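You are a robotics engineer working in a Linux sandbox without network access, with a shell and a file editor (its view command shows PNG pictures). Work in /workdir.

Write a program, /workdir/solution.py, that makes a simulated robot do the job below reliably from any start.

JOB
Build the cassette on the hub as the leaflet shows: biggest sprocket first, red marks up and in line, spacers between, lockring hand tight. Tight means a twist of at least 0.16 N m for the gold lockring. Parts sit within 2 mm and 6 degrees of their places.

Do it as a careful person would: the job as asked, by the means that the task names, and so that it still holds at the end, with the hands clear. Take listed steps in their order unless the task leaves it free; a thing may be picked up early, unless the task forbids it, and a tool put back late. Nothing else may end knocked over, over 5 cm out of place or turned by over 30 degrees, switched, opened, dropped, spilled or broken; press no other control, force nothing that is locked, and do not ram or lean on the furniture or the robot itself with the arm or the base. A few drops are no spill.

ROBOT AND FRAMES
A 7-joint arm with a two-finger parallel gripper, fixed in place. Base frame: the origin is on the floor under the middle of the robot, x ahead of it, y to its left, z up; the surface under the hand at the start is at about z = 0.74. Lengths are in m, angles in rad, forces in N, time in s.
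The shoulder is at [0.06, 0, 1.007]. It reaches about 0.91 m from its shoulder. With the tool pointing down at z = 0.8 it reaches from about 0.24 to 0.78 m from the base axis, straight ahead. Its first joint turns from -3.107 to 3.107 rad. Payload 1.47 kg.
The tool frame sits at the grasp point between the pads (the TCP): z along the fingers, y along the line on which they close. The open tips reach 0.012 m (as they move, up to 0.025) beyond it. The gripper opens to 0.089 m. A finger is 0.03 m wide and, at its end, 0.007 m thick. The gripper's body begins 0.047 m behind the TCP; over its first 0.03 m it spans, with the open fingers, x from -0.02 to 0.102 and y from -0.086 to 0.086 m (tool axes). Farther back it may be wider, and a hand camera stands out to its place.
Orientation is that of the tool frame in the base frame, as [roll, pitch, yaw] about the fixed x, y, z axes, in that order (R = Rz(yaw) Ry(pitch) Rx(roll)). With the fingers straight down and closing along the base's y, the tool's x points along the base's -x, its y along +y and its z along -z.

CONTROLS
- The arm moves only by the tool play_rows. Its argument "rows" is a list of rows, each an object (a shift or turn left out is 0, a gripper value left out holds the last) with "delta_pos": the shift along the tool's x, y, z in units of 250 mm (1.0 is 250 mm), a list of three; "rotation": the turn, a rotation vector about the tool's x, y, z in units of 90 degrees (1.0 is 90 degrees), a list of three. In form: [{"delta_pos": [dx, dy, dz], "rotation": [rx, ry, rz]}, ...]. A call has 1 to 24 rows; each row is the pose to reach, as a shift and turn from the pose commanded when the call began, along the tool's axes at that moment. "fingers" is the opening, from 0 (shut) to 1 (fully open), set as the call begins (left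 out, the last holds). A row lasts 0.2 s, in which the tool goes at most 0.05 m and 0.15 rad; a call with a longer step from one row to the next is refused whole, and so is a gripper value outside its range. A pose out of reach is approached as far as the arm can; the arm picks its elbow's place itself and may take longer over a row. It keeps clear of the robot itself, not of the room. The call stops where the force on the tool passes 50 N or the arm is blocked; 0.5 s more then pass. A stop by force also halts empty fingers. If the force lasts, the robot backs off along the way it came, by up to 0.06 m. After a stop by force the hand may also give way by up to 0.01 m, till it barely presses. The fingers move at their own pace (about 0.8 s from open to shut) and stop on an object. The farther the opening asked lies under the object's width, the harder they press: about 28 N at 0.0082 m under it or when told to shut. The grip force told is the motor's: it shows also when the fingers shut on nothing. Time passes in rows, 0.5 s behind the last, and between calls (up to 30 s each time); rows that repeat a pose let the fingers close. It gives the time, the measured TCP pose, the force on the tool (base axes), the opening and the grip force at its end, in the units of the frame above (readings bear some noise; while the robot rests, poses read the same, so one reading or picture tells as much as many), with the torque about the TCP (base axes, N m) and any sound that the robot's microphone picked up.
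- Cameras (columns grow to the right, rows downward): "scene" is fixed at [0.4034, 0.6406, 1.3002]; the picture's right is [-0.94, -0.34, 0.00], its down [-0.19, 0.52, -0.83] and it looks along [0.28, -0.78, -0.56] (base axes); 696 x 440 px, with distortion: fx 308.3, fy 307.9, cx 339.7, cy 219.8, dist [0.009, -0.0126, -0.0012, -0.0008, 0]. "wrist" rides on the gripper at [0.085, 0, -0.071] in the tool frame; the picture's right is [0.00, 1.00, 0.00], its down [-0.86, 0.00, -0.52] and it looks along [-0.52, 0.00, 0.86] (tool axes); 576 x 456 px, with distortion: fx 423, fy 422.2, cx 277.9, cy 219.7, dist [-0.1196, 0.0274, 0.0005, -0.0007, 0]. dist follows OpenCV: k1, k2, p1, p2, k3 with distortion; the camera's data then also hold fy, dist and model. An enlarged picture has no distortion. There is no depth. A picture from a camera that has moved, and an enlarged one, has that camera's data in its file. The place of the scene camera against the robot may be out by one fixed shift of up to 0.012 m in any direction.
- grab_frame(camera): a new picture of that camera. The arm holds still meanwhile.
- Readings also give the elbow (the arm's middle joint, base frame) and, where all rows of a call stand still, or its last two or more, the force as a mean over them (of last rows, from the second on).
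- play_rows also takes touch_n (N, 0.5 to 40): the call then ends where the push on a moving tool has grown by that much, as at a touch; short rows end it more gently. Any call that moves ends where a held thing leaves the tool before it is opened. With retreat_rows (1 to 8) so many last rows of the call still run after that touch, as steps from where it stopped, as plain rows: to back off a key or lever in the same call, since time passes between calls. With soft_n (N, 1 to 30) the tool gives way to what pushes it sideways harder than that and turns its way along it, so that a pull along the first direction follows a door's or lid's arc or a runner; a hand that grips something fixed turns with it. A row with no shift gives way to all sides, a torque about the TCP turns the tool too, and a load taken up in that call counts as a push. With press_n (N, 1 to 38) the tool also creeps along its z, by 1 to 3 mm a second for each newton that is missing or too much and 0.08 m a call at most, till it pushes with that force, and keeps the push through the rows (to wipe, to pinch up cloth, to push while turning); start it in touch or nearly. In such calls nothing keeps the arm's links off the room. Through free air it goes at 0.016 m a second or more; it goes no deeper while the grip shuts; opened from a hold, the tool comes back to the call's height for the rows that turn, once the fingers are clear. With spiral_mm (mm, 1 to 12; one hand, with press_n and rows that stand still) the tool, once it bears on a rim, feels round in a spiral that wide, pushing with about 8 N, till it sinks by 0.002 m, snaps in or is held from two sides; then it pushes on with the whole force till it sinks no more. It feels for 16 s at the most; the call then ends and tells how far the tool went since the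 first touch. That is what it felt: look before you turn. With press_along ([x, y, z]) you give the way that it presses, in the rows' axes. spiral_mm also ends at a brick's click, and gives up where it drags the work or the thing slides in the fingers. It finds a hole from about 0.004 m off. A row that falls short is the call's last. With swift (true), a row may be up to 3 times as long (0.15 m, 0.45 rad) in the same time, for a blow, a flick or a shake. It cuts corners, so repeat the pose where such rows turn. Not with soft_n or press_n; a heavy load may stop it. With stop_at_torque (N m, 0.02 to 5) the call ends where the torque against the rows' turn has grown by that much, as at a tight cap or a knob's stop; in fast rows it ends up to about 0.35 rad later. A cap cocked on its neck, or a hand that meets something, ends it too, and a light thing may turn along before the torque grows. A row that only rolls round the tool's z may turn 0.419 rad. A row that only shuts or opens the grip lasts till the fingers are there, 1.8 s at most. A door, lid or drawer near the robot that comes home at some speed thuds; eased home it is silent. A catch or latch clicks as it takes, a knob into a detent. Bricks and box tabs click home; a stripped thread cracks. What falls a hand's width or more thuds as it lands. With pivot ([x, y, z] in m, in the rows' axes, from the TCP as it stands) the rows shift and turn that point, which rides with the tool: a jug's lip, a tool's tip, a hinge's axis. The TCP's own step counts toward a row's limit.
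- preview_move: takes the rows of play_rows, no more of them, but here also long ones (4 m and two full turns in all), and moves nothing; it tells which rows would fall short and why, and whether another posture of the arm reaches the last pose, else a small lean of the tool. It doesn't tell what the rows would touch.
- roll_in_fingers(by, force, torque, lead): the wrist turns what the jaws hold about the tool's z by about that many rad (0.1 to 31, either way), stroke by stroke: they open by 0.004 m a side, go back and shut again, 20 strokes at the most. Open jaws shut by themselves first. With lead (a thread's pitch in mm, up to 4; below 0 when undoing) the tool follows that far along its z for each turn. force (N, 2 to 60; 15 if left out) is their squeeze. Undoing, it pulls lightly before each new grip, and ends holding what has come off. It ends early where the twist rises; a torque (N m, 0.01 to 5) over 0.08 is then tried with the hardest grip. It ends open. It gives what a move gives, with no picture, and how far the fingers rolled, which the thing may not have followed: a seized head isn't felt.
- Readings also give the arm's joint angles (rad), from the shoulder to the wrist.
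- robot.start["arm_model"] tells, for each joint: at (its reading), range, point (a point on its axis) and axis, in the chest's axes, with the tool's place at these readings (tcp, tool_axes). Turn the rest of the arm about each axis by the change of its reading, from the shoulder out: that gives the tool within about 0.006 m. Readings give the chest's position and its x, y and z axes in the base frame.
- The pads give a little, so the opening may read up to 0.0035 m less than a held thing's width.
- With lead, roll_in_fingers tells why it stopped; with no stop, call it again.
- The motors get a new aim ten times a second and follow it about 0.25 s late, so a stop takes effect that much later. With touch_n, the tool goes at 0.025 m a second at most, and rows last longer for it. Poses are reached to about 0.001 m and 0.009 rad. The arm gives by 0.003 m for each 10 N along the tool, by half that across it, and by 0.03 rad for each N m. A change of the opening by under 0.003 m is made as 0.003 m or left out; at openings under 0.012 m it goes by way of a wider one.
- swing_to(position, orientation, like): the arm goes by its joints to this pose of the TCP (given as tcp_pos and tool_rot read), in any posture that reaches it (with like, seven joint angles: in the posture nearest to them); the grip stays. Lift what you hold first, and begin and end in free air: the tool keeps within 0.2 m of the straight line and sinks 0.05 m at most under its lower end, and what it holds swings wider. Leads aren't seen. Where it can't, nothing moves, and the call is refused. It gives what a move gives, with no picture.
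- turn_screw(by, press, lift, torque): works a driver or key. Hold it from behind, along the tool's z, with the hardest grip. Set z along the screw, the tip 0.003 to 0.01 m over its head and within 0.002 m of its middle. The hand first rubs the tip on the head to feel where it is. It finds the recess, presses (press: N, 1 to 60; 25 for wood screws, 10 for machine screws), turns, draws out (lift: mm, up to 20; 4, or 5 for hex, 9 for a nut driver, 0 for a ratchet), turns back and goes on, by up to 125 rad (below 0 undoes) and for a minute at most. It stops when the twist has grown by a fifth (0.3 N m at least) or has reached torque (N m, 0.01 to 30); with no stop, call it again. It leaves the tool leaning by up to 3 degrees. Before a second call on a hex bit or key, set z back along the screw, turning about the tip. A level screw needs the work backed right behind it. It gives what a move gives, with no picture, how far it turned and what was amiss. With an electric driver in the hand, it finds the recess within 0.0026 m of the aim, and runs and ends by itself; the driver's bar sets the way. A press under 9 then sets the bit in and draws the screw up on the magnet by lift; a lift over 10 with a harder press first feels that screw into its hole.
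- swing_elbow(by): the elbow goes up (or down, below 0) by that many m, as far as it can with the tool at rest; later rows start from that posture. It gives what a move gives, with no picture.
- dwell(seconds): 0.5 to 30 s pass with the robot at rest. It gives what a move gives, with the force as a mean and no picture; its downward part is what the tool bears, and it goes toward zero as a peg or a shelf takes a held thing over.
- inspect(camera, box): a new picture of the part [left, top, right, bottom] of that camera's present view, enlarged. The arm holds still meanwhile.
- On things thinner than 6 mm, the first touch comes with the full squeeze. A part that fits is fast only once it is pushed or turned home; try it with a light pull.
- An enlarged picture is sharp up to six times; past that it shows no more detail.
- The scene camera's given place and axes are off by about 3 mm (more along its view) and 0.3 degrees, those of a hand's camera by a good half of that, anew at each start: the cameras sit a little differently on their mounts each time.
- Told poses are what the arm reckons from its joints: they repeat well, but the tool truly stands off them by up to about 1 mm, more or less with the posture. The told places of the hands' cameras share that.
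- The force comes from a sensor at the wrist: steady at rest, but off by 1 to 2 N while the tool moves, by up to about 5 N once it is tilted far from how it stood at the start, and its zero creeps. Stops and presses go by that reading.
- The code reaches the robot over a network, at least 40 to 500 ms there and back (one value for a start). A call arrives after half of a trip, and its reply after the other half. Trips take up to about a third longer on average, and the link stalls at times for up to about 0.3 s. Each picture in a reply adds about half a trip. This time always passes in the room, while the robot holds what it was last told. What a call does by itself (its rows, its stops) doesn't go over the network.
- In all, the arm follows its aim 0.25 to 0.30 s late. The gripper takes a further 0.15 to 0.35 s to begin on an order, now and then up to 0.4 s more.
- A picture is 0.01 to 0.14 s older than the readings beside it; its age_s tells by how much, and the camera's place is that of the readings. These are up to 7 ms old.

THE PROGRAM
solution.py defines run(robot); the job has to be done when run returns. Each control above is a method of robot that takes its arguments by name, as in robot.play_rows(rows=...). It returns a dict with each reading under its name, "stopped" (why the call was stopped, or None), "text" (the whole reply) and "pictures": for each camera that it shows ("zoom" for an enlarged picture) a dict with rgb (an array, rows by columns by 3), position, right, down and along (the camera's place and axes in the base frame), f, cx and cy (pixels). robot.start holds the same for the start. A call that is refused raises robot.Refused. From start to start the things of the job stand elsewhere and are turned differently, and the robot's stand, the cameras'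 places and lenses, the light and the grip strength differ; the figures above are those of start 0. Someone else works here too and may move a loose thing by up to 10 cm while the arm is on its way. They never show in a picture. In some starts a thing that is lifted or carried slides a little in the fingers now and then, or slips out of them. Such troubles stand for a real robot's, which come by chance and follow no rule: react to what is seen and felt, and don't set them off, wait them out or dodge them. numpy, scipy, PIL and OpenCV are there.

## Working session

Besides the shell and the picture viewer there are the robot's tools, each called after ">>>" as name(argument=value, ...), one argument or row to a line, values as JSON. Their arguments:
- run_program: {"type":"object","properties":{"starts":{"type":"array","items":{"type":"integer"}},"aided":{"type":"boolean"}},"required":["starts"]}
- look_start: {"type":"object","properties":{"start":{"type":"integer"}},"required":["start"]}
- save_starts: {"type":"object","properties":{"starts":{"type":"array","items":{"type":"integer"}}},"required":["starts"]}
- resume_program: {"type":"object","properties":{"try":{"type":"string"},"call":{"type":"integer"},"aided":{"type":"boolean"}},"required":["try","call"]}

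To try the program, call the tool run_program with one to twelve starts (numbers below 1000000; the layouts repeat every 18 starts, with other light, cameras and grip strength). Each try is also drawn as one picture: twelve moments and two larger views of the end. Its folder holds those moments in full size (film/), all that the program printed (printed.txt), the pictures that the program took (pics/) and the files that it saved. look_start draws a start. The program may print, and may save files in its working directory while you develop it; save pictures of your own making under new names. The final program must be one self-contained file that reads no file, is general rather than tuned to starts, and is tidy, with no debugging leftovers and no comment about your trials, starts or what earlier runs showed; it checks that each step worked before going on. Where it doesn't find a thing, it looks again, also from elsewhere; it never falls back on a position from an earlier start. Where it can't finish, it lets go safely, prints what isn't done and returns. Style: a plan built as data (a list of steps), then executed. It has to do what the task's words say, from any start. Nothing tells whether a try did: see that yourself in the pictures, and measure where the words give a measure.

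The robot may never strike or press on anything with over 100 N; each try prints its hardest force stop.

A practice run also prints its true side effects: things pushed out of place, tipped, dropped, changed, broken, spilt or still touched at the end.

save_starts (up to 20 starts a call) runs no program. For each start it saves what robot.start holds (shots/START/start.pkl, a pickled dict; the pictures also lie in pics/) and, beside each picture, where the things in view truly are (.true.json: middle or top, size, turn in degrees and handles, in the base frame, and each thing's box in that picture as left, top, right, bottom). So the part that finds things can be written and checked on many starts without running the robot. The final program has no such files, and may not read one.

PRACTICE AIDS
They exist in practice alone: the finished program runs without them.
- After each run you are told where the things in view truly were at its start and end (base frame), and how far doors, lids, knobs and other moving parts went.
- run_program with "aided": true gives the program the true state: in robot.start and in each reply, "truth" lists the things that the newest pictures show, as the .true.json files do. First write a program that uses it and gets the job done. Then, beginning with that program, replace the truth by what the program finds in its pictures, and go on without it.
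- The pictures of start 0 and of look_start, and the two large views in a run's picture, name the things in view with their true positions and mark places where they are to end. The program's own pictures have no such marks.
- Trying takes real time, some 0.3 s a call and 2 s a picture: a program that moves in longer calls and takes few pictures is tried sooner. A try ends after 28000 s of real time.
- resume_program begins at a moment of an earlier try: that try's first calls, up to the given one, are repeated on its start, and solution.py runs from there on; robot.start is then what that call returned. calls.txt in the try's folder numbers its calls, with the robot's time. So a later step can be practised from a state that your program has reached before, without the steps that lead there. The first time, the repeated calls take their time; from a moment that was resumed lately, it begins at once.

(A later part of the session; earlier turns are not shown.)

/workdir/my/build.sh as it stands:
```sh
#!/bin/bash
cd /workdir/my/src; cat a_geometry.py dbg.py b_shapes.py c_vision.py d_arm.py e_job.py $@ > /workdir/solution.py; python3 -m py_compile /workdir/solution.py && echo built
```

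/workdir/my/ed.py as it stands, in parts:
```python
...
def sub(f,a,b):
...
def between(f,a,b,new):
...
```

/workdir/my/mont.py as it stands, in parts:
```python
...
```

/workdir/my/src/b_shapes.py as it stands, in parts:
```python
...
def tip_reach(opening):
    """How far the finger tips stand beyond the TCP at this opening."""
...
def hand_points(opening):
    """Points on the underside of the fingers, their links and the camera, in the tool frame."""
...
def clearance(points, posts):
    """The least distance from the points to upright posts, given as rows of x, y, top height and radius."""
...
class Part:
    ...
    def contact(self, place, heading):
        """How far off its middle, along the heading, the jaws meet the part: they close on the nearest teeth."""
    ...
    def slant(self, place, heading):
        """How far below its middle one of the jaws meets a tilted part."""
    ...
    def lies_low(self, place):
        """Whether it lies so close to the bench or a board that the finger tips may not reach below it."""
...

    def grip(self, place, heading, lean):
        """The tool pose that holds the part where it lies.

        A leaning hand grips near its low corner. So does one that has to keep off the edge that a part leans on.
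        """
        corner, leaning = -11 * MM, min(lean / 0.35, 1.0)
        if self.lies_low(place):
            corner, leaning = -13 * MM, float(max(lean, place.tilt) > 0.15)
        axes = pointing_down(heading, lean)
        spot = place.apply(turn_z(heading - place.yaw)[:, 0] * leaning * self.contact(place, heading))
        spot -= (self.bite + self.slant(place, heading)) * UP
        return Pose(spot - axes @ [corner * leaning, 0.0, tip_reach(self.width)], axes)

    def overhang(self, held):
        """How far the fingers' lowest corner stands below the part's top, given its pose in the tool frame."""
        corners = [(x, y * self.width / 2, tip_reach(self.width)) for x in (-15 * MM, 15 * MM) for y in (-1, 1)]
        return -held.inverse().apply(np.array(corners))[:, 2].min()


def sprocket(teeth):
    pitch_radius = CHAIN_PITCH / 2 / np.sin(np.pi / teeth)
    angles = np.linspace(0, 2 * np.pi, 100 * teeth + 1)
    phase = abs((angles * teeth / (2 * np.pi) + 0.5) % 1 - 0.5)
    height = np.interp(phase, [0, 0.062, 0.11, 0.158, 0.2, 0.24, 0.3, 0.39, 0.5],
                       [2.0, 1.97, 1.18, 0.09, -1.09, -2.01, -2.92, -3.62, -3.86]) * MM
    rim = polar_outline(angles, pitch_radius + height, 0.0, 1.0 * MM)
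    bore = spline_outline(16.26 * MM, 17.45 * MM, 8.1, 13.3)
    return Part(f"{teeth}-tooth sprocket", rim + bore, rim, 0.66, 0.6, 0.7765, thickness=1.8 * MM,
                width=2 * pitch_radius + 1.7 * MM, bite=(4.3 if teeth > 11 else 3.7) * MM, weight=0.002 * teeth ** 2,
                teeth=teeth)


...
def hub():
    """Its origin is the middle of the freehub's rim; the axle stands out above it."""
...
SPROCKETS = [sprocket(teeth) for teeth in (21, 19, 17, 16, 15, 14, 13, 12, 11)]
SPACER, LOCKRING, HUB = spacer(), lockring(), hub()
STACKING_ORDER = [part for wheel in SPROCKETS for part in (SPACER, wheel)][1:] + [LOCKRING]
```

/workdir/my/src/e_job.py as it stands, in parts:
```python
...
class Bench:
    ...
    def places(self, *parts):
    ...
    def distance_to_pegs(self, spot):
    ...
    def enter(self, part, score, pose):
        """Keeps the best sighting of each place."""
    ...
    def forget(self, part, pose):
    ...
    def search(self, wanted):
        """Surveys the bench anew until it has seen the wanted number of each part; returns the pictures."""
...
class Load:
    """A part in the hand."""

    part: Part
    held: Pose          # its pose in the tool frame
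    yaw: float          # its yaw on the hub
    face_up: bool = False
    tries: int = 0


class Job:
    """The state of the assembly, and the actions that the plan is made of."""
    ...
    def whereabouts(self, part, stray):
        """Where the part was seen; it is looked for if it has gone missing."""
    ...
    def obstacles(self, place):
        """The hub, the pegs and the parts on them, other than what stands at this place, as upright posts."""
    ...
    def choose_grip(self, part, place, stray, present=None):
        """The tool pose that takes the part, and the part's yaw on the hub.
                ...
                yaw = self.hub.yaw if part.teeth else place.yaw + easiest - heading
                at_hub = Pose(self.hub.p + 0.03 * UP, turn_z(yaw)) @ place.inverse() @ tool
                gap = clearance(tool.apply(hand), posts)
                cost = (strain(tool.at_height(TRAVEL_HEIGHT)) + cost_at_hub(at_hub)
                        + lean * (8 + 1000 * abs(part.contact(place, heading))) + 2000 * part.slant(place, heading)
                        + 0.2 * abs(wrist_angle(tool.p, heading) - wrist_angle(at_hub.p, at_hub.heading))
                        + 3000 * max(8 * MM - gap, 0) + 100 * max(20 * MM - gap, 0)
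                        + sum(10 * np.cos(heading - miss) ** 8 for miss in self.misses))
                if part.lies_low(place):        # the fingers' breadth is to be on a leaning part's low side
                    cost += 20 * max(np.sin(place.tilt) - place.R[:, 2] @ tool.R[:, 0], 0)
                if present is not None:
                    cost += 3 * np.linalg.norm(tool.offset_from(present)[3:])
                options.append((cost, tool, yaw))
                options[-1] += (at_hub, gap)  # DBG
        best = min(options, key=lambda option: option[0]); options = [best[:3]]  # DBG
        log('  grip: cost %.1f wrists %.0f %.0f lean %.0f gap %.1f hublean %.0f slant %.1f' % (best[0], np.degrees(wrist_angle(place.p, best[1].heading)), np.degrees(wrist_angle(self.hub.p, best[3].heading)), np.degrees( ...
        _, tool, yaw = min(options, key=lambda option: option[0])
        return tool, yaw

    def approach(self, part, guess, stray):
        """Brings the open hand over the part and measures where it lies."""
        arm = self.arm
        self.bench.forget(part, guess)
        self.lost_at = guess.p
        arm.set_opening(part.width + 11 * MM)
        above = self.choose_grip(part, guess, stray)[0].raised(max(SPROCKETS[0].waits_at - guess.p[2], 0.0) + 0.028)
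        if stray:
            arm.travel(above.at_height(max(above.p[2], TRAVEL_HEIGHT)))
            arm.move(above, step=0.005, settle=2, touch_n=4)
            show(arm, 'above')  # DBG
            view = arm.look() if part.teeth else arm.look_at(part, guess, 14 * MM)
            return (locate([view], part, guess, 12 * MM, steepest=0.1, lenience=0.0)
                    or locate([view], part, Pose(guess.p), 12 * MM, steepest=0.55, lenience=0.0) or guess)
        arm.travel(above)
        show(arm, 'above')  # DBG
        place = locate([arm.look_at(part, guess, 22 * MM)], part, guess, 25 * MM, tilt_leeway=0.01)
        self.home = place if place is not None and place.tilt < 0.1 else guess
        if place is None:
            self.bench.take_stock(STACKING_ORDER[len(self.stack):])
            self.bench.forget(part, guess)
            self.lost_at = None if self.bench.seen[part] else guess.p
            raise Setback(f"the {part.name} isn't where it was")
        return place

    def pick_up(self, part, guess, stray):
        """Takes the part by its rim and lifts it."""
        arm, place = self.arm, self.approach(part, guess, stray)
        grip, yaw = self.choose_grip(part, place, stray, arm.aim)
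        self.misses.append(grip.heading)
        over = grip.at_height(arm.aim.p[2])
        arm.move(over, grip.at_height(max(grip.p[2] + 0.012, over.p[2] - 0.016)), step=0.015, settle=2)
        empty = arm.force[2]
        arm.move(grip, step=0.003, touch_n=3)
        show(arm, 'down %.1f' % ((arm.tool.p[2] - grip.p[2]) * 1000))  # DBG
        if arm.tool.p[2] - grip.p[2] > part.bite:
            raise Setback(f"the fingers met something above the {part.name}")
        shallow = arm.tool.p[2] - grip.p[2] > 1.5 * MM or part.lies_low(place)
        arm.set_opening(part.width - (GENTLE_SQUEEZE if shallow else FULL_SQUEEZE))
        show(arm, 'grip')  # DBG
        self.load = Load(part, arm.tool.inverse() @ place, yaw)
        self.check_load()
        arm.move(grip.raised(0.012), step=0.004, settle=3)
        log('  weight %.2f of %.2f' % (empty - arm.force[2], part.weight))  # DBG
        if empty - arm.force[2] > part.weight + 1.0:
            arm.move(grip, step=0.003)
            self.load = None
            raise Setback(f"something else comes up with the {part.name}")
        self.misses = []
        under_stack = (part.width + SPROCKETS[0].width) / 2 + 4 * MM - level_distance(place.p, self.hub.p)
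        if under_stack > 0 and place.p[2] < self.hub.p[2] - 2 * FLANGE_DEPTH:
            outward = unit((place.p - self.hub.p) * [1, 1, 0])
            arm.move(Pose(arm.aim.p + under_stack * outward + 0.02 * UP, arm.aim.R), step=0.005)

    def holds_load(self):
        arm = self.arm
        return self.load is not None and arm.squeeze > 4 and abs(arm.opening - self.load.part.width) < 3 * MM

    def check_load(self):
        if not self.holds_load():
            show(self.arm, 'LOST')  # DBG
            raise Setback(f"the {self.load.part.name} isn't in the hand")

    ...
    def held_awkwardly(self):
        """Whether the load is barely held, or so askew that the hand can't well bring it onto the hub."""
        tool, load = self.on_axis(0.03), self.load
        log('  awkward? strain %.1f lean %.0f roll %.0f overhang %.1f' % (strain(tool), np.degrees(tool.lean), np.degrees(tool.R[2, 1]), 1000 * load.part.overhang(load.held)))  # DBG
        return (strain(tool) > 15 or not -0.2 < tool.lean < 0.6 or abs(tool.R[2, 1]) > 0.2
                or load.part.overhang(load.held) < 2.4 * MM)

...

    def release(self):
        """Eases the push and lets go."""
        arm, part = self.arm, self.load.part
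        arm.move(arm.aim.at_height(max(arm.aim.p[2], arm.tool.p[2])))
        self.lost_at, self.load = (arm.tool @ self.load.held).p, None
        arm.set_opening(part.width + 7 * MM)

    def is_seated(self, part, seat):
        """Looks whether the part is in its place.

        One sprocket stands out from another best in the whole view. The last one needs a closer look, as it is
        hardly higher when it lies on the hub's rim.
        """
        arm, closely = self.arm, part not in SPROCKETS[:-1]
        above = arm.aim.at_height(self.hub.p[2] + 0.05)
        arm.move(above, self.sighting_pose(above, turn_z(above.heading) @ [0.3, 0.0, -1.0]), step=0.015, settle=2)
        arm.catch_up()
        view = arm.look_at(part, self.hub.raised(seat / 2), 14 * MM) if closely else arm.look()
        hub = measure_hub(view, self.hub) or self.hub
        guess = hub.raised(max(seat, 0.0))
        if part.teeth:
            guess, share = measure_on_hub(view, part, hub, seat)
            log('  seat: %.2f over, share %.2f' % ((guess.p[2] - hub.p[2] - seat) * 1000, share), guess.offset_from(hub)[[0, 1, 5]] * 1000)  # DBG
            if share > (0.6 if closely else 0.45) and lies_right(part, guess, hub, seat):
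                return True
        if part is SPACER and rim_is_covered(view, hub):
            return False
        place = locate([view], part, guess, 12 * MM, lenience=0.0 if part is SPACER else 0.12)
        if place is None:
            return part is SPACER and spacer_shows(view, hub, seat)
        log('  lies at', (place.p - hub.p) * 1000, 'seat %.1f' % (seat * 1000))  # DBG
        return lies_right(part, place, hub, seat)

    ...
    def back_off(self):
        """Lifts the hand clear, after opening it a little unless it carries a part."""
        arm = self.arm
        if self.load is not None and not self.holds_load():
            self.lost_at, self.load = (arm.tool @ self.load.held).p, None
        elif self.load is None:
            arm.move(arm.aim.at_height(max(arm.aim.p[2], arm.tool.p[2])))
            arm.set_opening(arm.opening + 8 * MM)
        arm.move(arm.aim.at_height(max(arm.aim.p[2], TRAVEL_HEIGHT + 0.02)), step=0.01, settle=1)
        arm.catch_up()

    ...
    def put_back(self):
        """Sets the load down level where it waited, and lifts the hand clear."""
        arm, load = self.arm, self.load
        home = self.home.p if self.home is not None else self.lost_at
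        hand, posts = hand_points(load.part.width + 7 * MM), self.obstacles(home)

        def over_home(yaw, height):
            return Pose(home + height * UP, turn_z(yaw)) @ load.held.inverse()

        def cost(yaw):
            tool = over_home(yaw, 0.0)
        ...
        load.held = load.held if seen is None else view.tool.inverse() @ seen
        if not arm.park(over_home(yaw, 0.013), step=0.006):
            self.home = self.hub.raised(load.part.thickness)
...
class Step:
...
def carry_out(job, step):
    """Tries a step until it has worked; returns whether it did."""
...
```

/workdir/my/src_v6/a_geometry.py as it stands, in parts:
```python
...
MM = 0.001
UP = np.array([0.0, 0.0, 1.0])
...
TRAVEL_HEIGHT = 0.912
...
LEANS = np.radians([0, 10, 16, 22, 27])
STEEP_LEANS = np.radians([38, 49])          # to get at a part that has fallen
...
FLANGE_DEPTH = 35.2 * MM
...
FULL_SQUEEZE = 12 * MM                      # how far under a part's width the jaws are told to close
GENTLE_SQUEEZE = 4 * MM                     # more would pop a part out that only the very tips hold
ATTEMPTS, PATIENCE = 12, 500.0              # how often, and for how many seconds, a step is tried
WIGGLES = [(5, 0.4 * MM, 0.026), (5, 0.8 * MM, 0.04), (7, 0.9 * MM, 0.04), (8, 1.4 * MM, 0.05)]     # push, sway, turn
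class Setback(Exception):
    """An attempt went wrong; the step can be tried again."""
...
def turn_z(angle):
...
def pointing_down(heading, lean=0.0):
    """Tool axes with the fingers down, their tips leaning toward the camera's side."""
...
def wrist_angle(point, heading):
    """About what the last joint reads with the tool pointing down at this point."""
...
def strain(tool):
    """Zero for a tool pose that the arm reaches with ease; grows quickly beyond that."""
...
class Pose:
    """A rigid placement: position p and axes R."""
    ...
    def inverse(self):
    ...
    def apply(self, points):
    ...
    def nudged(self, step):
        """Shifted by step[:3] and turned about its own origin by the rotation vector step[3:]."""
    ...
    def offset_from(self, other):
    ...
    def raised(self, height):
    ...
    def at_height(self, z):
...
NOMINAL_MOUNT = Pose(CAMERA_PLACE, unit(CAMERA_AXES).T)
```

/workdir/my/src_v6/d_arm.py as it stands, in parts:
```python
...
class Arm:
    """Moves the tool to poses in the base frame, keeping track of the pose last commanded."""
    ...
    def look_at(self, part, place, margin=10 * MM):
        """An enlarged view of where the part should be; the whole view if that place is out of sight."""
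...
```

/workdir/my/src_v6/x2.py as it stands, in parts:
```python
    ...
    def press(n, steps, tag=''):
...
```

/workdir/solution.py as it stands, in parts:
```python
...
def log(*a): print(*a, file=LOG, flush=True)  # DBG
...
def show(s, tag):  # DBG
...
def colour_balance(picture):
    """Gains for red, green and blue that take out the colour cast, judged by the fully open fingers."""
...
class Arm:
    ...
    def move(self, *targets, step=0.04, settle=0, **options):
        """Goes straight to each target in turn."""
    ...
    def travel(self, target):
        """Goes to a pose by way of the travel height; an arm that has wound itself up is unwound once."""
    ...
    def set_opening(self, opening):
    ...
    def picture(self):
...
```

```bash
cd /workdir/my; python3 - <<'PY'
from ed import *
sub('a_geometry.py','''ATTEMPTS, PATIENCE''','''BORE_OPENING, BORE_BITE = 19.5 * MM, 5.5 * MM       # of fingers that are spread in a part's bore
ATTEMPTS, PATIENCE''')
between('b_shapes.py','    def grip(self, place, heading, lean):','    def overhang(self, held):','''    def grip(self, place, heading, lean):
        """The tool pose that holds the part by its rim where it lies. A leaning hand grips near its low corner."""
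        corner, full_lean = (-13 * MM, 0.1) if self.lies_low(place) else (-11 * MM, 0.35)
        axes, leaning = pointing_down(heading, lean), min(lean / full_lean, 1.0)
        spot = place.apply(turn_z(heading - place.yaw)[:, 0] * leaning * self.contact(place, heading))
        spot -= (self.bite + self.slant(place, heading)) * UP
        return Pose(spot - axes @ [corner * leaning, 0.0, tip_reach(self.width)], axes)

    def opening(self, play, by_bore=False):
        """The opening that leaves the fingers this much play round the part or in its bore; below 0 they press."""
        return BORE_OPENING - play if by_bore else self.width + play

''')
sub('b_shapes.py','''def sprocket(teeth):''','''def bore_grip(place, heading, lean):
    """The tool pose that dips the fingers' low corner into the middle of a part's bore."""
    axes = pointing_down(heading, lean)
    return Pose(place.apply(-BORE_BITE * UP) - axes @ [-15 * MM, 0.0, tip_reach(BORE_OPENING)], axes)


def sprocket(teeth):''')
sub('e_job.py','''    face_up: bool = False
''','''    by_bore: bool = False
    face_up: bool = False
''')
sub('e_job.py','''                if part.lies_low(place):        # the fingers' breadth is to be on a leaning part's low side
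                    cost += 20 * max(np.sin(place.tilt) - place.R[:, 2] @ tool.R[:, 0], 0)
''','''                if part.lies_low(place):        # only the fingers' corner is to dip, beside what the part leans on
                    cost += 25 * max(np.sin(place.tilt + 0.17) - place.R[:, 2] @ tool.R[:, 0], 0)
''')
sub('e_job.py','''    def approach(self, part, guess, stray):''','''    def choose_bore_grip(self, place):
        """The tool pose that takes a part by its bore: in reach, clear of the rest and at a slope to its face."""
        hand, posts = hand_points(BORE_OPENING), self.obstacles(place.p)

        def cost(tool):
            slope, roll, _ = place.R[:, 2] @ tool.R
            return (strain(tool.at_height(TRAVEL_HEIGHT)) + 40 * (abs(slope - 0.47) + abs(roll))
                    + 2000 * max(10 * MM - clearance(tool.apply(hand), posts), 0)
                    + 3 * np.linalg.norm(tool.offset_from(self.arm.aim)[3:]))

        options = product(np.radians(np.arange(0, 360, 10)), (*LEANS, *STEEP_LEANS))
        return min((bore_grip(place, heading, lean) for heading, lean in options), key=cost)

    def is_hemmed_in(self, part, place, grip):
        """Whether a fallen part is better taken by its bore: there is no room at its rim, or a try there failed."""
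        if part is LOCKRING or self.home is None or place.p[2] > self.hub.p[2] - 2 * FLANGE_DEPTH:
            return False
        no_room = clearance(grip.apply(hand_points(part.opening(11 * MM))), self.obstacles(place.p)) < 0.0
        return self.bench.distance_to_pegs(place.p) > 22 * MM and no_room != (len(self.misses) % 2 == 1)

    def approach(self, part, guess, stray):''')
between('e_job.py','''    def pick_up(self, part, guess, stray):''','''        self.check_load()
        arm.move(grip.raised(0.012)''','''    def pick_up(self, part, guess, stray):
        """Takes the part by its rim, or else by spreading the fingers in its bore, and lifts it."""
        arm, place = self.arm, self.approach(part, guess, stray)
        grip, yaw = self.choose_grip(part, place, stray, arm.aim)
        by_bore = stray and self.is_hemmed_in(part, place, grip)
        self.misses.append(grip.heading)
        if by_bore:
            grip = self.choose_bore_grip(place)
            log('  grip: cost 0 wrists %.0f 0 lean %.0f gap BORE' % (np.degrees(wrist_angle(place.p, grip.heading)), np.degrees(grip.lean)))  # DBG
            arm.set_opening(part.opening(11 * MM, by_bore))
            arm.travel(grip.at_height(arm.aim.p[2]))
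        over = grip.at_height(arm.aim.p[2])
        arm.move(over, grip.at_height(max(grip.p[2] + 0.012, over.p[2] - 0.016)), step=0.015, settle=2)
        empty = arm.force[2]
        arm.move(grip, step=0.003, touch_n=3)
        show(arm, 'down %.1f' % ((arm.tool.p[2] - grip.p[2]) * 1000))  # DBG
        if arm.tool.p[2] - grip.p[2] > (BORE_BITE if by_bore else part.bite):
            raise Setback(f"the fingers met something above the {part.name}")
        shallow = arm.tool.p[2] - grip.p[2] > 1.5 * MM or part.lies_low(place)
        arm.set_opening(part.opening(-(GENTLE_SQUEEZE if shallow else FULL_SQUEEZE), by_bore))
        show(arm, 'grip')  # DBG
        self.load = Load(part, arm.tool.inverse() @ place, yaw, by_bore)
''')
between('e_job.py','''    def holds_load(self):''','''    def check_load''','''    def holds_load(self):
        arm, load = self.arm, self.load
        return abs(arm.squeeze) > 4 and abs(arm.opening - load.part.opening(0.0, load.by_bore)) < 3 * MM

''')
between('e_job.py','''    def release(self):''','''    def is_seated''','''    def release(self):
        """Eases the push and lets go."""
        arm, load = self.arm, self.load
        arm.move(arm.aim.at_height(max(arm.aim.p[2], arm.tool.p[2])))
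        self.lost_at, self.load = (arm.tool @ load.held).p, None
        arm.set_opening(load.part.opening(7 * MM, load.by_bore))

''')
sub('e_job.py','''        return (strain(tool) > 15 or not -0.2''','''        return (load.by_bore or strain(tool) > 15 or not -0.2''')
sub('e_job.py','''            arm.set_opening(arm.opening + 8 * MM)
''','''            arm.set_opening(arm.opening + 8 * MM if arm.opening > BORE_OPENING + 5 * MM else BORE_OPENING - 11 * MM)
''')
sub('e_job.py','''after opening it a little unless''','''after giving the fingers some play unless''')
sub('e_job.py','''hand_points(load.part.width + 7 * MM), self.obstacles(home)''','''hand_points(load.part.opening(7 * MM, load.by_bore)), self.obstacles(home)''')
sub('e_job.py','''over_home(yaw, 0.013), step''','''over_home(yaw, 0.02 if load.by_bore else 0.013), step''')
PY
cat > src/x14.py <<'PY'


import re
CASES = {}
def run(robot):
    job = Job(robot); arm = job.arm
    run, part, nstack, lost, gone = CASE
    txt = open(f'/workdir/runs/{run}/log.txt').read() if False else LOGS[run]
    arm.move(arm.aim.at_height(max(arm.aim.p[2], 0.93)), settle=2)
    arm.set_opening(0.09)
    first = arm.picture()
    arm.mount = NOMINAL_MOUNT.nudged(np.array([float(x) for x in re.search(r'mount \[(.*)\]', txt)[1].split()]) / 1000)
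    arm.balance = colour_balance(first)
    b = job.bench
    for p in (*SPROCKETS, SPACER, LOCKRING):
        line = [l for l in txt.split('\n') if l.startswith('  stock ' + p.name)][0]
        for x, y in re.findall(r'array\(\[\s*([-\d.]+),\s*([-\d.]+)', line):
            b.enter(p, 1.0, Pose([float(x) * MM, float(y) * MM, p.waits_at]))
    b.pegs = b.places(*SPROCKETS, SPACER)
    steps = np.array([complex(*(p - q)[:2]) for p, q in combinations(b.places(SPACER), 2)])
    steps = steps[(abs(steps) > 50 * MM) & (abs(steps) < 78 * MM)]
    b.rows = np.angle(np.sum((steps / abs(steps)) ** 4)) / 4
    m = re.search(r'   hub \[([^\]]*)\] yaw (\S+)', txt)
    job.hub = Pose(np.array([float(x) for x in m[1].split()]) * MM, turn_z(np.radians(float(m[2]))))
    top = -FLANGE_DEPTH
    for p in STACKING_ORDER[:nstack]:
        top += p.thickness; job.stack.append((p, top)); b.forget(p, job.whereabouts(p, False))
    part = STACKING_ORDER[part]
    job.home = Pose(np.array(gone) * MM); b.forget(part, job.home)
    job.lost_at = np.array(lost) * MM
    log('=====', part.name); log('TROUBLE')
    print(carry_out(job, Step('put on', Job.put_on, (part,))))
ATTEMPTS = 4
PY
cat > case.sh <<'SH'
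#!/bin/bash
# case.sh run partindex nstack lost home
cd /workdir/my; ./build.sh x14.py
python3 - "$@" <<'PY' >> /workdir/solution.py
import sys
run=sys.argv[1]
t=open(f'/workdir/runs/{run}/log.txt').read().split('===== put on')[0]
print('LOGS = ',{run:t}); print('CASE =',(run,int(sys.argv[2]),int(sys.argv[3]),eval(sys.argv[4]),eval(sys.argv[5])))
PY
SH
chmod +x case.sh; sed -n 94p ../runs/067_start4020/log.txt; sed -n 293p ../runs/067_start4020/log.txt; sed -n 216p ../runs/067_start4021/log.txt; sed -n 117p ../runs/067_start4021/log.txt; sed -n 88,98p ../runs/067_start4020/calls.txt
```

```text
   locate spacer [630.92 117.7  772.54] yaw 0.0 tilt [ 0.19 -0.16] share 0.82 True shift [0.23 0.69 1.54] level 0.00
   locate spacer [575.26 158.47 772.17] yaw 0.0 tilt [ 0.15 -0.02] share 0.79 True shift [-5.35  1.99  1.17] level 0.00
   locate 19-tooth sprocket [456.05 229.79 777.42] yaw -149.1 tilt [-0.07 -0.22] share 0.99 True shift [-0.64 -0.17  0.92] level 0.00
   locate spacer [711.84 120.17 772.4 ] yaw -0.0 tilt [-0.01 -0.28] share 0.81 True shift [-2.3  -0.12  1.4 ] level 0.00
88 224.7 s swing_to
89 224.9 s grab_frame
90 227.6 s swing_to
91 227.9 s grab_frame
92 245.9 s play_rows
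93 250.6 s play_rows
94 253.2 s play_rows
95 256.7 s swing_to
96 259.5 s play_rows
97 264.3 s play_rows
98 264.6 s inspect
```

```bash
cd /workdir/my; ./case.sh 067_start4020 1 1 "[639,59,765]" "[630.92,117.7,772.54]"
```

```text
built
```

>>> resume_program(
  try="067_start4020",
  call=91,
)

```text
start 4020: the program ran to its end; ended at 387 s after 67 calls; force stops 0; side effects: none; picture: runs/068_start4020/film.png
truly, at the start (base frame, m): twenty-one tooth sprocket middle [0.281, 0.3, 0.777], turned -62.0 degrees; blue spacer middle [0.501, 0.056, 0.771], turned -38.0 degrees; nineteen tooth sprocket middle [0.357, 0.215, 0.777], turned -60.0 degrees; blue spacer middle [0.552, 0.016, 0.771], turned -38.0 degrees; seventeen tooth sprocket middle [0.427, 0.141, 0.777], turned -24.0 degrees; blue spacer middle [0.602, -0.024, 0.771], turned -38.0 degrees; sixteen tooth sprocket middle [0.36, 0.379, 0.777], turned -74.0 degrees; blue spacer middle [0.541, 0.106, 0.771], turned -38.0 degrees; fifteen tooth sprocket middle [0.422, 0.301, 0.777], turned -39.0 degrees; blue spacer middle [0.591, 0.066, 0.771], turned -38.0 degrees; fourteen tooth sprocket middle [0.489, 0.223, 0.777], turned -30.0 degrees; blue spacer middle [0.641, 0.026, 0.771], turned -38.0 degrees; thirteen tooth sprocket middle [0.433, 0.439, 0.777], turned -68.0 degrees; blue spacer middle [0.581, 0.156, 0.771], turned -38.0 degrees; twelve tooth sprocket middle [0.494, 0.365, 0.777], turned -77.0 degrees; blue spacer middle [0.631, 0.116, 0.771], turned -38.0 degrees
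truly, at the end (base frame, m): twenty-one tooth sprocket middle [0.702, 0.221, 0.825], turned -45.0 degrees; blue spacer middle [0.501, 0.056, 0.771], turned -38.0 degrees; nineteen tooth sprocket middle [0.357, 0.215, 0.777], turned -60.0 degrees; blue spacer middle [0.552, 0.014, 0.771], turned -39.0 degrees; seventeen tooth sprocket middle [0.427, 0.141, 0.777], turned -24.0 degrees; blue spacer middle [0.602, -0.024, 0.771], turned -38.0 degrees; sixteen tooth sprocket middle [0.36, 0.379, 0.777], turned -74.0 degrees; blue spacer middle [0.541, 0.106, 0.771], turned -38.0 degrees; fifteen tooth sprocket middle [0.422, 0.301, 0.777], turned -39.0 degrees; blue spacer middle [0.702, 0.221, 0.827], turned 27.0 degrees; fourteen tooth sprocket middle [0.488, 0.223, 0.777], turned -32.0 degrees; blue spacer middle [0.642, 0.024, 0.771], turned -31.0 degrees; thirteen tooth sprocket middle [0.433, 0.439, 0.777], turned -68.0 degrees; blue spacer middle [0.581, 0.156, 0.771], turned -38.0 degrees; twelve tooth sprocket middle [0.494, 0.365, 0.777], turned -77.0 degrees; blue spacer middle [0.548, 0.03, 0.767], turned 137.0 degrees
Trying to put on: the spacer isn't in the hand
Trying to put on: the spacer has to be gripped afresh
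True
```

```bash
cd /workdir/runs; grep -v "note: \['mean\|share 0.00" $(ls -d * | tail -1)/log.txt | cut -c1-190 | head -70
```

```text
===== spacer
TROUBLE
  looking at [641.  26. 771.] 238.0
   locate spacer [638.58  59.65 764.99] yaw -0.0 tilt [-2.45 35.44] share 0.77 True shift [-0.42  0.65 16.99] level 0.68
  grip: cost 53.1 wrists 86 -1 lean 38 gap -5.8 hublean -0 slant 1.3
  above t 262.5 p [638.1  65.2 824.1] err [ 0.6  -0.54  0.16  2.41 -0.85 -0.76] F [0.6, 0.3, 0.7] T [0.04, 0.1, -0.05] w 0.0528 g 0.0 q [-0.21  2.1 ]
   locate spacer [638.52  59.6  764.32] yaw -0.0 tilt [-3.21 35.31] share 0.78 True shift [-0.06 -0.05 -0.66] level 0.00
  grip: cost 53.7 wrists 86 -1 lean 38 gap -6.2 hublean -0 slant 1.1
  grip: cost 0 wrists -84 0 lean 0 gap BORE
  down -0.0 t 278.3 p [638.6  71.4 785.3] err [-0.23  0.19 -0.   -2.    0.59  1.2 ] F [0.6, 0.4, -0.2] T [-0.06, 0.11, 0.01] w 0.0091 g 0.1 q [ 0.29 -1.3 ]
  grip t 279.7 p [638.7  71.4 785.6] err [-0.13  0.19  0.3  -2.    0.59  1.2 ] F [0.5, 0.2, -0.1] T [-0.04, 0.11, 0.01] w 0.0328 g 0.0 q [ 0.29 -1.3 ]
  LOST t 279.7 p [638.7  71.4 785.6] err [-0.13  0.19  0.3  -2.    0.59  1.2 ] F [0.5, 0.2, -0.1] T [-0.04, 0.11, 0.01] w 0.0328 g 0.0 q [ 0.29 -1.3 ]
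TROUBLE the spacer isn't in the hand
  looking at [641.  26. 771.] 291.7
   locate spacer [599.62  60.36 766.27] yaw 13.2 tilt [ 32.53 -25.39] share 0.80 True shift [-38.9    0.75  18.27] level 0.68
  grip: cost 16.4 wrists 46 -10 lean 10 gap 8.4 hublean 56 slant 0.5
  above t 315.2 p [601.   59.4 823.6] err [ 0.45 -0.18 -0.09 -0.1   0.78 -3.97] F [0.8, 0.7, 0.2] T [-0.1, 0.15, -0.02] w 0.0528 g 0.1 q [0.18 1.09]
   locate spacer [599.52  60.05 766.54] yaw 13.6 tilt [ 32.36 -25.81] share 0.74 True shift [-0.1  -0.3   0.27] level 0.00
  grip: cost 16.2 wrists 46 -10 lean 10 gap 8.4 hublean 56 slant 0.4
  down 0.0 t 320.4 p [600.3  59.2 785.9] err [-0.15 -0.08  0.02 -0.1   0.78 -3.97] F [0.4, 0.5, 0.4] T [-0.08, 0.09, -0.01] w 0.0528 g 0.1 q [0.15 1.13]
  grip t 322.0 p [600.2  59.1 786. ] err [-0.25 -0.18  0.12 -0.1   0.78 -3.97] F [0.3, 0.3, 0.5] T [-0.08, 0.11, -0.01] w 0.0411 g 27.5 q [0.15 1.13]
  weight 0.00 of 0.00
  awkward? strain 0.0 lean 56 roll -1 overhang 12.0
  put back: cost 3.3 lean 56
   locate spacer [630.45 116.84 802.17] yaw 96.2 tilt [0.44 0.47] share 0.90 True shift [-0.05 -1.25  0.28] level 0.00
   note: ["stopped in row 8: the force on the tool changed by as much as was asked; the commanded pose now lies on the row's line, as far along as the tool got"]
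  back 1.1 t 337.6 p [623.5 108.2 787.5] err [ 0.07  0.38  0.   -2.57  0.69 -1.4 ] F [1.1, 0.0, 0.6] T [0.0, 0.1, 0.1] w 0.0408 g 27.8 q [ 1.09 -1.2 ]
TROUBLE the spacer has to be gripped afresh
  grip: cost 1.1 wrists -130 -91 lean 0 gap 10.2 hublean 0 slant 0.0
  above t 358.9 p [631.2 117.5 823.7] err [ 0.28 -0.2   0.07  1.25 -0.99 -0.94] F [0.4, 0.7, 0.2] T [-0.11, 0.08, 0.0] w 0.0528 g 0.0 q [ 1.1  -1.75]
   locate spacer [631.21 118.72 772.82] yaw 96.3 tilt [ 0.16 -0.12] share 0.77 True shift [0.29 1.02 0.28] level 0.00
  grip: cost 1.0 wrists -130 -91 lean 0 gap 11.2 hublean -0 slant 0.0
  down -0.1 t 363.6 p [631.3 118.6 791.9] err [ 0.09 -0.12 -0.05  1.25 -0.99 -0.94] F [0.4, 0.6, 0.1] T [-0.1, 0.06, 0.0] w 0.0528 g 0.1 q [ 1.05 -1.73]
  grip t 365.2 p [631.2 118.5 791.6] err [-0.01 -0.22 -0.35  2.49  0.58 -0.94] F [0.3, 0.7, 0.1] T [-0.1, 0.07, 0.01] w 0.0411 g 27.1 q [ 1.05 -1.73]
  weight 0.20 of 0.00
  awkward? strain 0.0 lean -0 roll 0 overhang 5.4
  sight t 370.7 p [718.7 172.2 906.8] err [ 0.23 -0.04 -0.16 -1.5   2.92 -0.92] F [0.2, 0.7, 0.0] T [-0.1, 0.05, -0.01] w 0.0411 g 28.0 q [ 0.93 -1.37]
   hub [701.67 221.91 859.94] yaw -135.0 tilt [ 0.01 -0.03] share 0.93 moved [ 1.03 -0.28  0.12]
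   locate spacer [718.42 172.52 888.25] yaw 64.5 tilt [ 0.11 -0.09] share 0.79 True shift [-0.26  0.05  0.32] level 0.00
  over t 374.2 p [701.9 222.1 895.8] err [ 0.08  0.31  0.04  0.89  1.43 -0.92] F [0.6, 0.5, -0.1] T [-0.08, 0.09, 0.0] w 0.0411 g 27.8 q [ 0.92 -1.29]
   locate spacer [701.42 222.12 876.95] yaw 64.5 tilt [ 0.17 -0.07] share 0.79 True shift [0.02 0.01 0.  ] level 0.00
   drift [-0.43  0.34 -0.01] side [-0.27 -0.1   0.  ] share 0.72
  hover t 376.9 p [701.5 222.1 883.5] err [-0.01  0.42 -0.26  0.64  2.23 -0.92] F [0.5, 0.7, 0.3] T [-0.11, 0.09, 0.01] w 0.0411 g 27.3 q [ 0.91 -1.28]
  off axis [-0.06  0.43  5.1 ]
  insert -27.2 goal -27.7 seat -31.0 t 380.9 p [701.6 221.6 851.2] err [ 0.09 -0.08 -0.83  0.64  2.23 -0.92] F [0.4, 0.5, 0.2] T [-0.09, 0.07, 0.02] w 0.0411 g 27.8 q [ 0.93 -1.25]
   hub [701.77 221.93 859.84] yaw -135.0 tilt [ 0.01 -0.03] share 0.91 moved [ 0.1   0.02 -0.11]
   rim blue 0.00
   blue [1.   1.   1.   1.   1.   0.92 0.67 0.5  0.5  0.42 0.42]
```

```bash
cd /workdir/my; grep -n " 27[0-9]\.[0-9] s" ../runs/068_start4020/calls.txt; cat > src/x15.py <<'PY'


def run(robot):
    arm = Arm(robot)
    spot = lambda: Pose(arm.tool.apply(np.array([-12, 0, 21]) * MM))
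    arm.look_at(SPACER, spot(), 14 * MM)
    for o in (13, 16.2, 19.4, 22.6):
        try:
            arm.set_opening(o * MM)
        except Setback as e: print(e)
        print(o, arm.opening, arm.squeeze, arm.force)
        arm.look_at(SPACER, spot(), 14 * MM)
    try:
        arm.move(arm.aim.raised(0.04), step=0.004, settle=2)
    except Setback as e: print(e)
    print(arm.opening, arm.squeeze, arm.force)
    arm.look_at(SPACER, spot(), 14 * MM)
PY
./build.sh x15.py
```

```text
106:106 271.4 s play_rows
107:107 274.1 s play_rows
108:108 275.9 s play_rows
109:109 278.3 s play_rows
110:110 279.7 s play_rows
built
```

>>> resume_program(
  try="068_start4020",
  call=109,
)

```text
start 4020: the program crashed; ended at 278 s after 0 calls; force stops 0; side effects: none; picture: runs/069_start4020/film.png
truly, at the start (base frame, m): twenty-one tooth sprocket middle [0.281, 0.3, 0.777], turned -62.0 degrees; blue spacer middle [0.501, 0.056, 0.771], turned -38.0 degrees; nineteen tooth sprocket middle [0.357, 0.215, 0.777], turned -60.0 degrees; blue spacer middle [0.552, 0.016, 0.771], turned -38.0 degrees; seventeen tooth sprocket middle [0.427, 0.141, 0.777], turned -24.0 degrees; blue spacer middle [0.602, -0.024, 0.771], turned -38.0 degrees; sixteen tooth sprocket middle [0.36, 0.379, 0.777], turned -74.0 degrees; blue spacer middle [0.541, 0.106, 0.771], turned -38.0 degrees; fifteen tooth sprocket middle [0.422, 0.301, 0.777], turned -39.0 degrees; blue spacer middle [0.591, 0.066, 0.771], turned -38.0 degrees; fourteen tooth sprocket middle [0.489, 0.223, 0.777], turned -30.0 degrees; blue spacer middle [0.641, 0.026, 0.771], turned -38.0 degrees; thirteen tooth sprocket middle [0.433, 0.439, 0.777], turned -68.0 degrees; blue spacer middle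 [0.581, 0.156, 0.771], turned -38.0 degrees; twelve tooth sprocket middle [0.494, 0.365, 0.777], turned -77.0 degrees; blue spacer middle [0.631, 0.116, 0.771], turned -38.0 degrees
truly, at the end (base frame, m): twenty-one tooth sprocket middle [0.702, 0.221, 0.825], turned -45.0 degrees; blue spacer middle [0.501, 0.056, 0.771], turned -38.0 degrees; nineteen tooth sprocket middle [0.357, 0.215, 0.777], turned -60.0 degrees; blue spacer middle [0.552, 0.016, 0.771], turned -38.0 degrees; seventeen tooth sprocket middle [0.427, 0.141, 0.777], turned -24.0 degrees; blue spacer middle [0.602, -0.024, 0.771], turned -38.0 degrees; sixteen tooth sprocket middle [0.36, 0.379, 0.777], turned -74.0 degrees; blue spacer middle [0.541, 0.106, 0.771], turned -38.0 degrees; fifteen tooth sprocket middle [0.422, 0.301, 0.777], turned -39.0 degrees; blue spacer middle [0.599, 0.059, 0.765], turned -29.0 degrees; fourteen tooth sprocket middle [0.488, 0.223, 0.777], turned -32.0 degrees; blue spacer middle [0.642, 0.024, 0.771], turned -31.0 degrees; thirteen tooth sprocket middle [0.433, 0.439, 0.777], turned -68.0 degrees; blue spacer middle [0.581, 0.156, 0.771], turned -38.0 degrees; twelve tooth sprocket middle [0.494, 0.365, 0.777], turned -77.0 degrees; blue spacer middle [0.639, 0.057, 0.763], turned 37.0 degrees
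Traceback (most recent call last):
  File "solution.py", line 1630, in run
    arm.look_at(SPACER, spot(), 14 * MM)
    ~~~~~~~~~~~^^^^^^^^^^^^^^^^^^^^^^^^^
  File "solution.py", line 850, in look_at
    lens = View(self.robot.start["pictures"]["wrist"], self.mount)
                ~~~~~~~~~~~~~~~~~~~~~~~~~~~~^^^^^^^^^
KeyError: 'wrist'
```

```bash
cd /workdir/runs; python3 /workdir/my/mont.py /tmp/m1.png 3 0.8 $(ls $(ls -d * | tail -1)/pics/*zoom.png | tail -6)
```

```text
ls: cannot access '069_start4020/pics/*zoom.png': No such file or directory
Traceback (most recent call last):
  File "/workdir/my/mont.py", line 8, in <module>
    H=max(i.shape[0] for i in ims); W=max(i.shape[1] for i in ims)
ValueError: max() iterable argument is empty
```

View /tmp/m1.png

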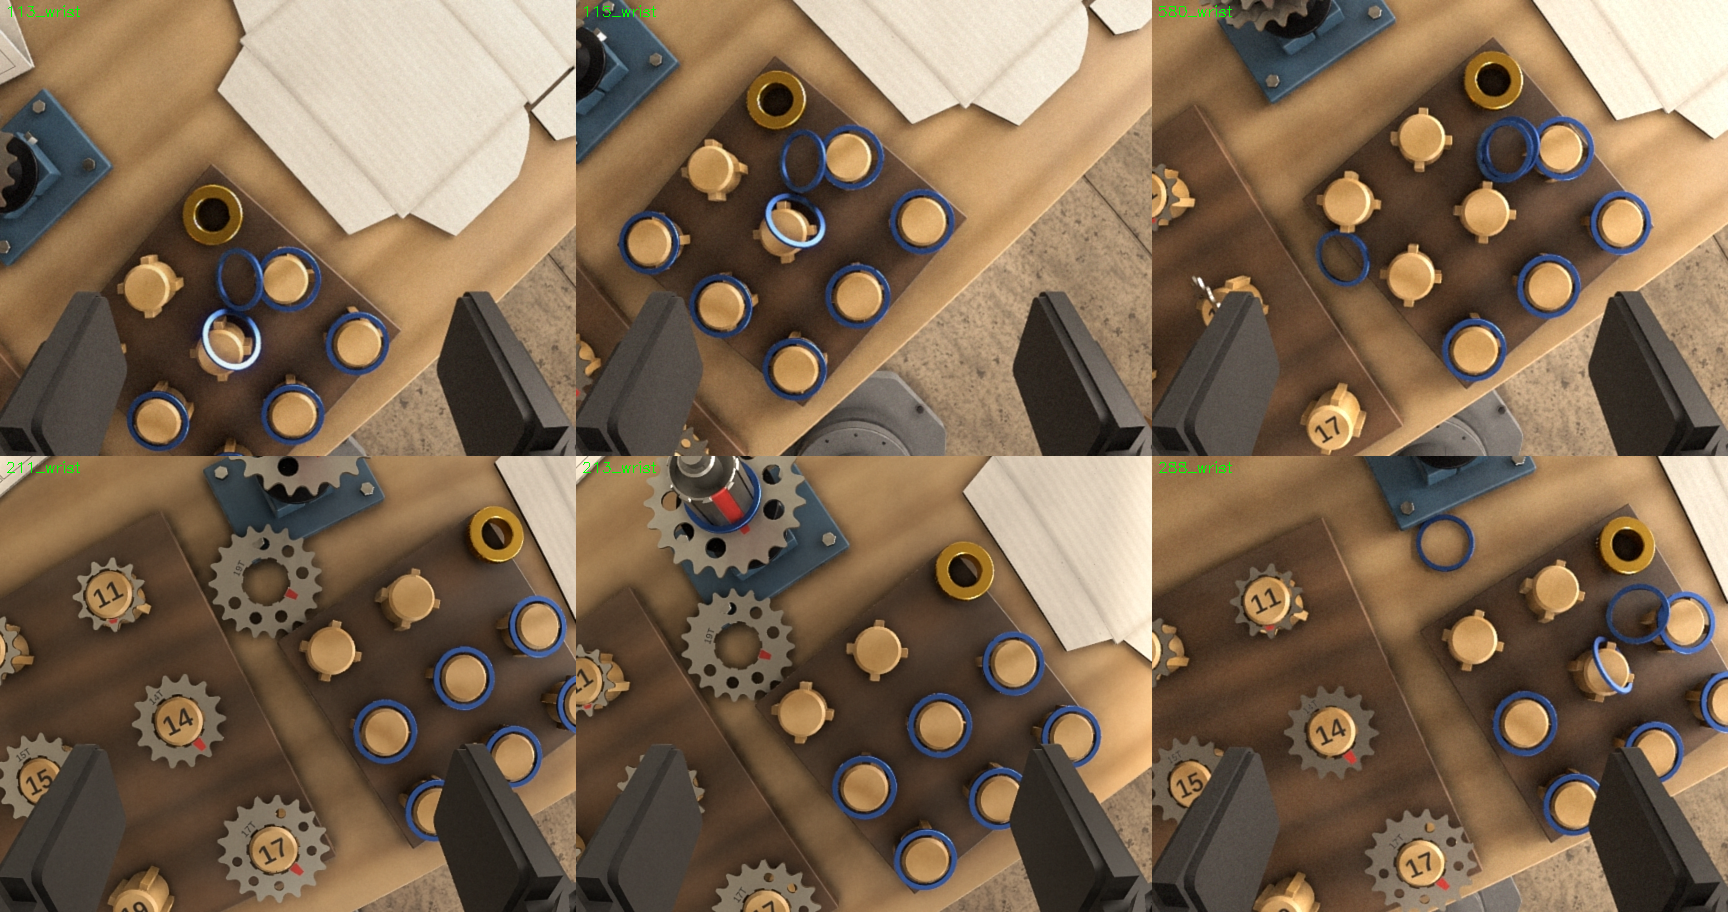

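```bash
cd /workdir/my; sed -i 's/^    arm = Arm(robot)$/    arm = Arm(robot); robot.start["pictures"]["wrist"] = arm.picture()/' src/x15.py; sed -i 's/^    first = arm.picture()$/    first = robot.start["pictures"]["wrist"] = arm.picture()/' src/x14.py; ./build.sh x15.py
```

```text
built
```

>>> resume_program(
  try="068_start4020",
  call=109,
)

```text
start 4020: the program ran to its end; ended at 290 s after 12 calls; force stops 0; side effects: cs spacer is still touched; picture: runs/070_start4020/film.png
truly, at the start (base frame, m): twenty-one tooth sprocket middle [0.281, 0.3, 0.777], turned -62.0 degrees; blue spacer middle [0.501, 0.056, 0.771], turned -38.0 degrees; nineteen tooth sprocket middle [0.357, 0.215, 0.777], turned -60.0 degrees; blue spacer middle [0.552, 0.016, 0.771], turned -38.0 degrees; seventeen tooth sprocket middle [0.427, 0.141, 0.777], turned -24.0 degrees; blue spacer middle [0.602, -0.024, 0.771], turned -38.0 degrees; sixteen tooth sprocket middle [0.36, 0.379, 0.777], turned -74.0 degrees; blue spacer middle [0.541, 0.106, 0.771], turned -38.0 degrees; fifteen tooth sprocket middle [0.422, 0.301, 0.777], turned -39.0 degrees; blue spacer middle [0.591, 0.066, 0.771], turned -38.0 degrees; fourteen tooth sprocket middle [0.489, 0.223, 0.777], turned -30.0 degrees; blue spacer middle [0.641, 0.026, 0.771], turned -38.0 degrees; thirteen tooth sprocket middle [0.433, 0.439, 0.777], turned -68.0 degrees; blue spacer middle [0.581, 0.156, 0.771], turned -38.0 degrees; twelve tooth sprocket middle [0.494, 0.365, 0.777], turned -77.0 degrees; blue spacer middle [0.631, 0.116, 0.771], turned -38.0 degrees
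truly, at the end (base frame, m): twenty-one tooth sprocket middle [0.702, 0.221, 0.825], turned -45.0 degrees; blue spacer middle [0.502, 0.056, 0.771], turned -38.0 degrees; nineteen tooth sprocket middle [0.357, 0.215, 0.777], turned -60.0 degrees; blue spacer middle [0.552, 0.016, 0.771], turned -38.0 degrees; seventeen tooth sprocket middle [0.427, 0.141, 0.777], turned -24.0 degrees; blue spacer middle [0.602, -0.024, 0.771], turned -38.0 degrees; sixteen tooth sprocket middle [0.36, 0.379, 0.777], turned -74.0 degrees; blue spacer middle [0.541, 0.106, 0.771], turned -38.0 degrees; fifteen tooth sprocket middle [0.422, 0.301, 0.777], turned -39.0 degrees; blue spacer middle [0.599, 0.059, 0.765], turned -29.0 degrees; fourteen tooth sprocket middle [0.488, 0.223, 0.777], turned -32.0 degrees; blue spacer middle [0.641, 0.024, 0.771], turned -32.0 degrees; thirteen tooth sprocket middle [0.433, 0.439, 0.777], turned -68.0 degrees; blue spacer middle [0.581, 0.156, 0.771], turned -38.0 degrees; twelve tooth sprocket middle [0.494, 0.365, 0.777], turned -77.0 degrees; blue spacer middle [0.639, 0.056, 0.803], turned 37.0 degrees
13 0.0133 0.1 [ 0.8  0.4 -0.3]
16.2 0.0172 0.0 [ 0.6  0.3 -0.1]
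19.4 0.0203 0.0 [0.8 0.2 0.6]
22.6 0.0229 0.1 [0.8 0.3 1. ]
0.0229 0.0 [ 0.5  0.3 -0.4]
```

```bash
cd /workdir/runs; rm /tmp/m1.png; python3 /workdir/my/mont.py /tmp/m1.png 3 0.7 $(ls $(ls -d * | tail -1)/pics/*zoom.png | tail -6)
```

```text
(no output)
```

View /tmp/m1.png

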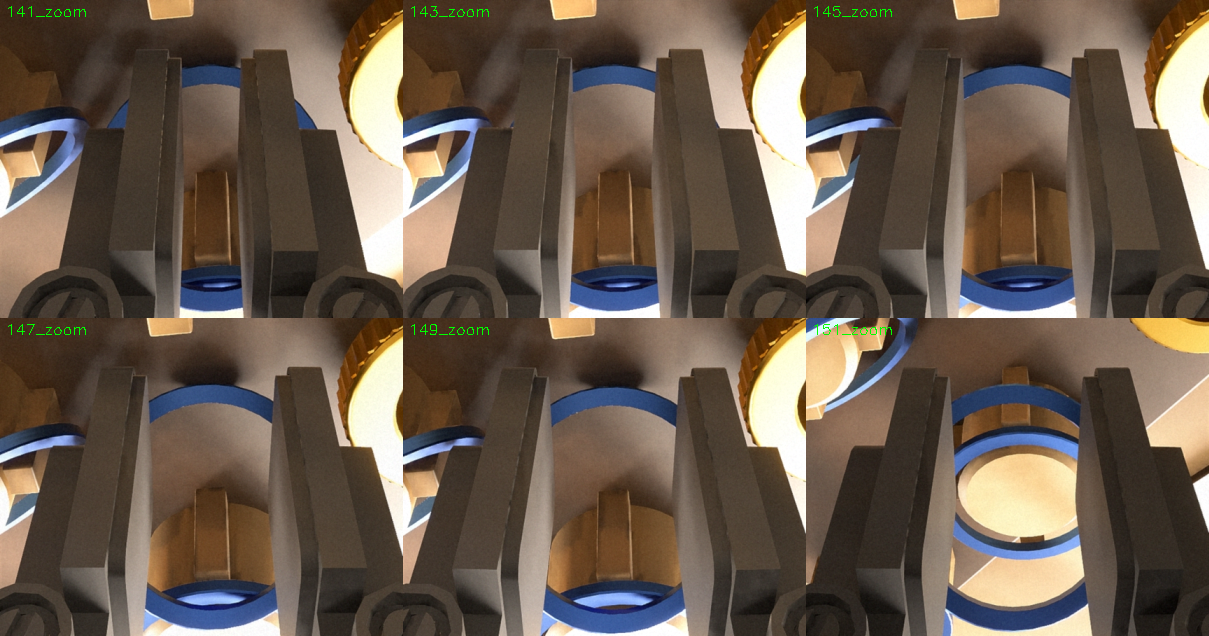

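```bash
cd /workdir/my; cat > src/x15.py <<'PY'


def run(robot):
    arm = Arm(robot); robot.start["pictures"]["wrist"] = arm.picture()
    spot = lambda: Pose(arm.tool.apply(np.array([-12, 0, 21]) * MM))
    low = arm.aim
    for o in (20, 21, 22, 23, 24, 25, 26, 27.5):
        try:
            arm.set_opening(o * MM); a = (arm.opening, arm.squeeze)
            arm.move(low.raised(0.015), step=0.004, settle=2)
            print(o, a, arm.opening, arm.squeeze, arm.force)
            arm.look_at(SPACER, spot(), 14 * MM)
            arm.move(low, step=0.004, settle=1)
            arm.set_opening(12.5 * MM)
        except Setback as e: print(o, e)
PY
./build.sh x15.py
```

```text
built
```

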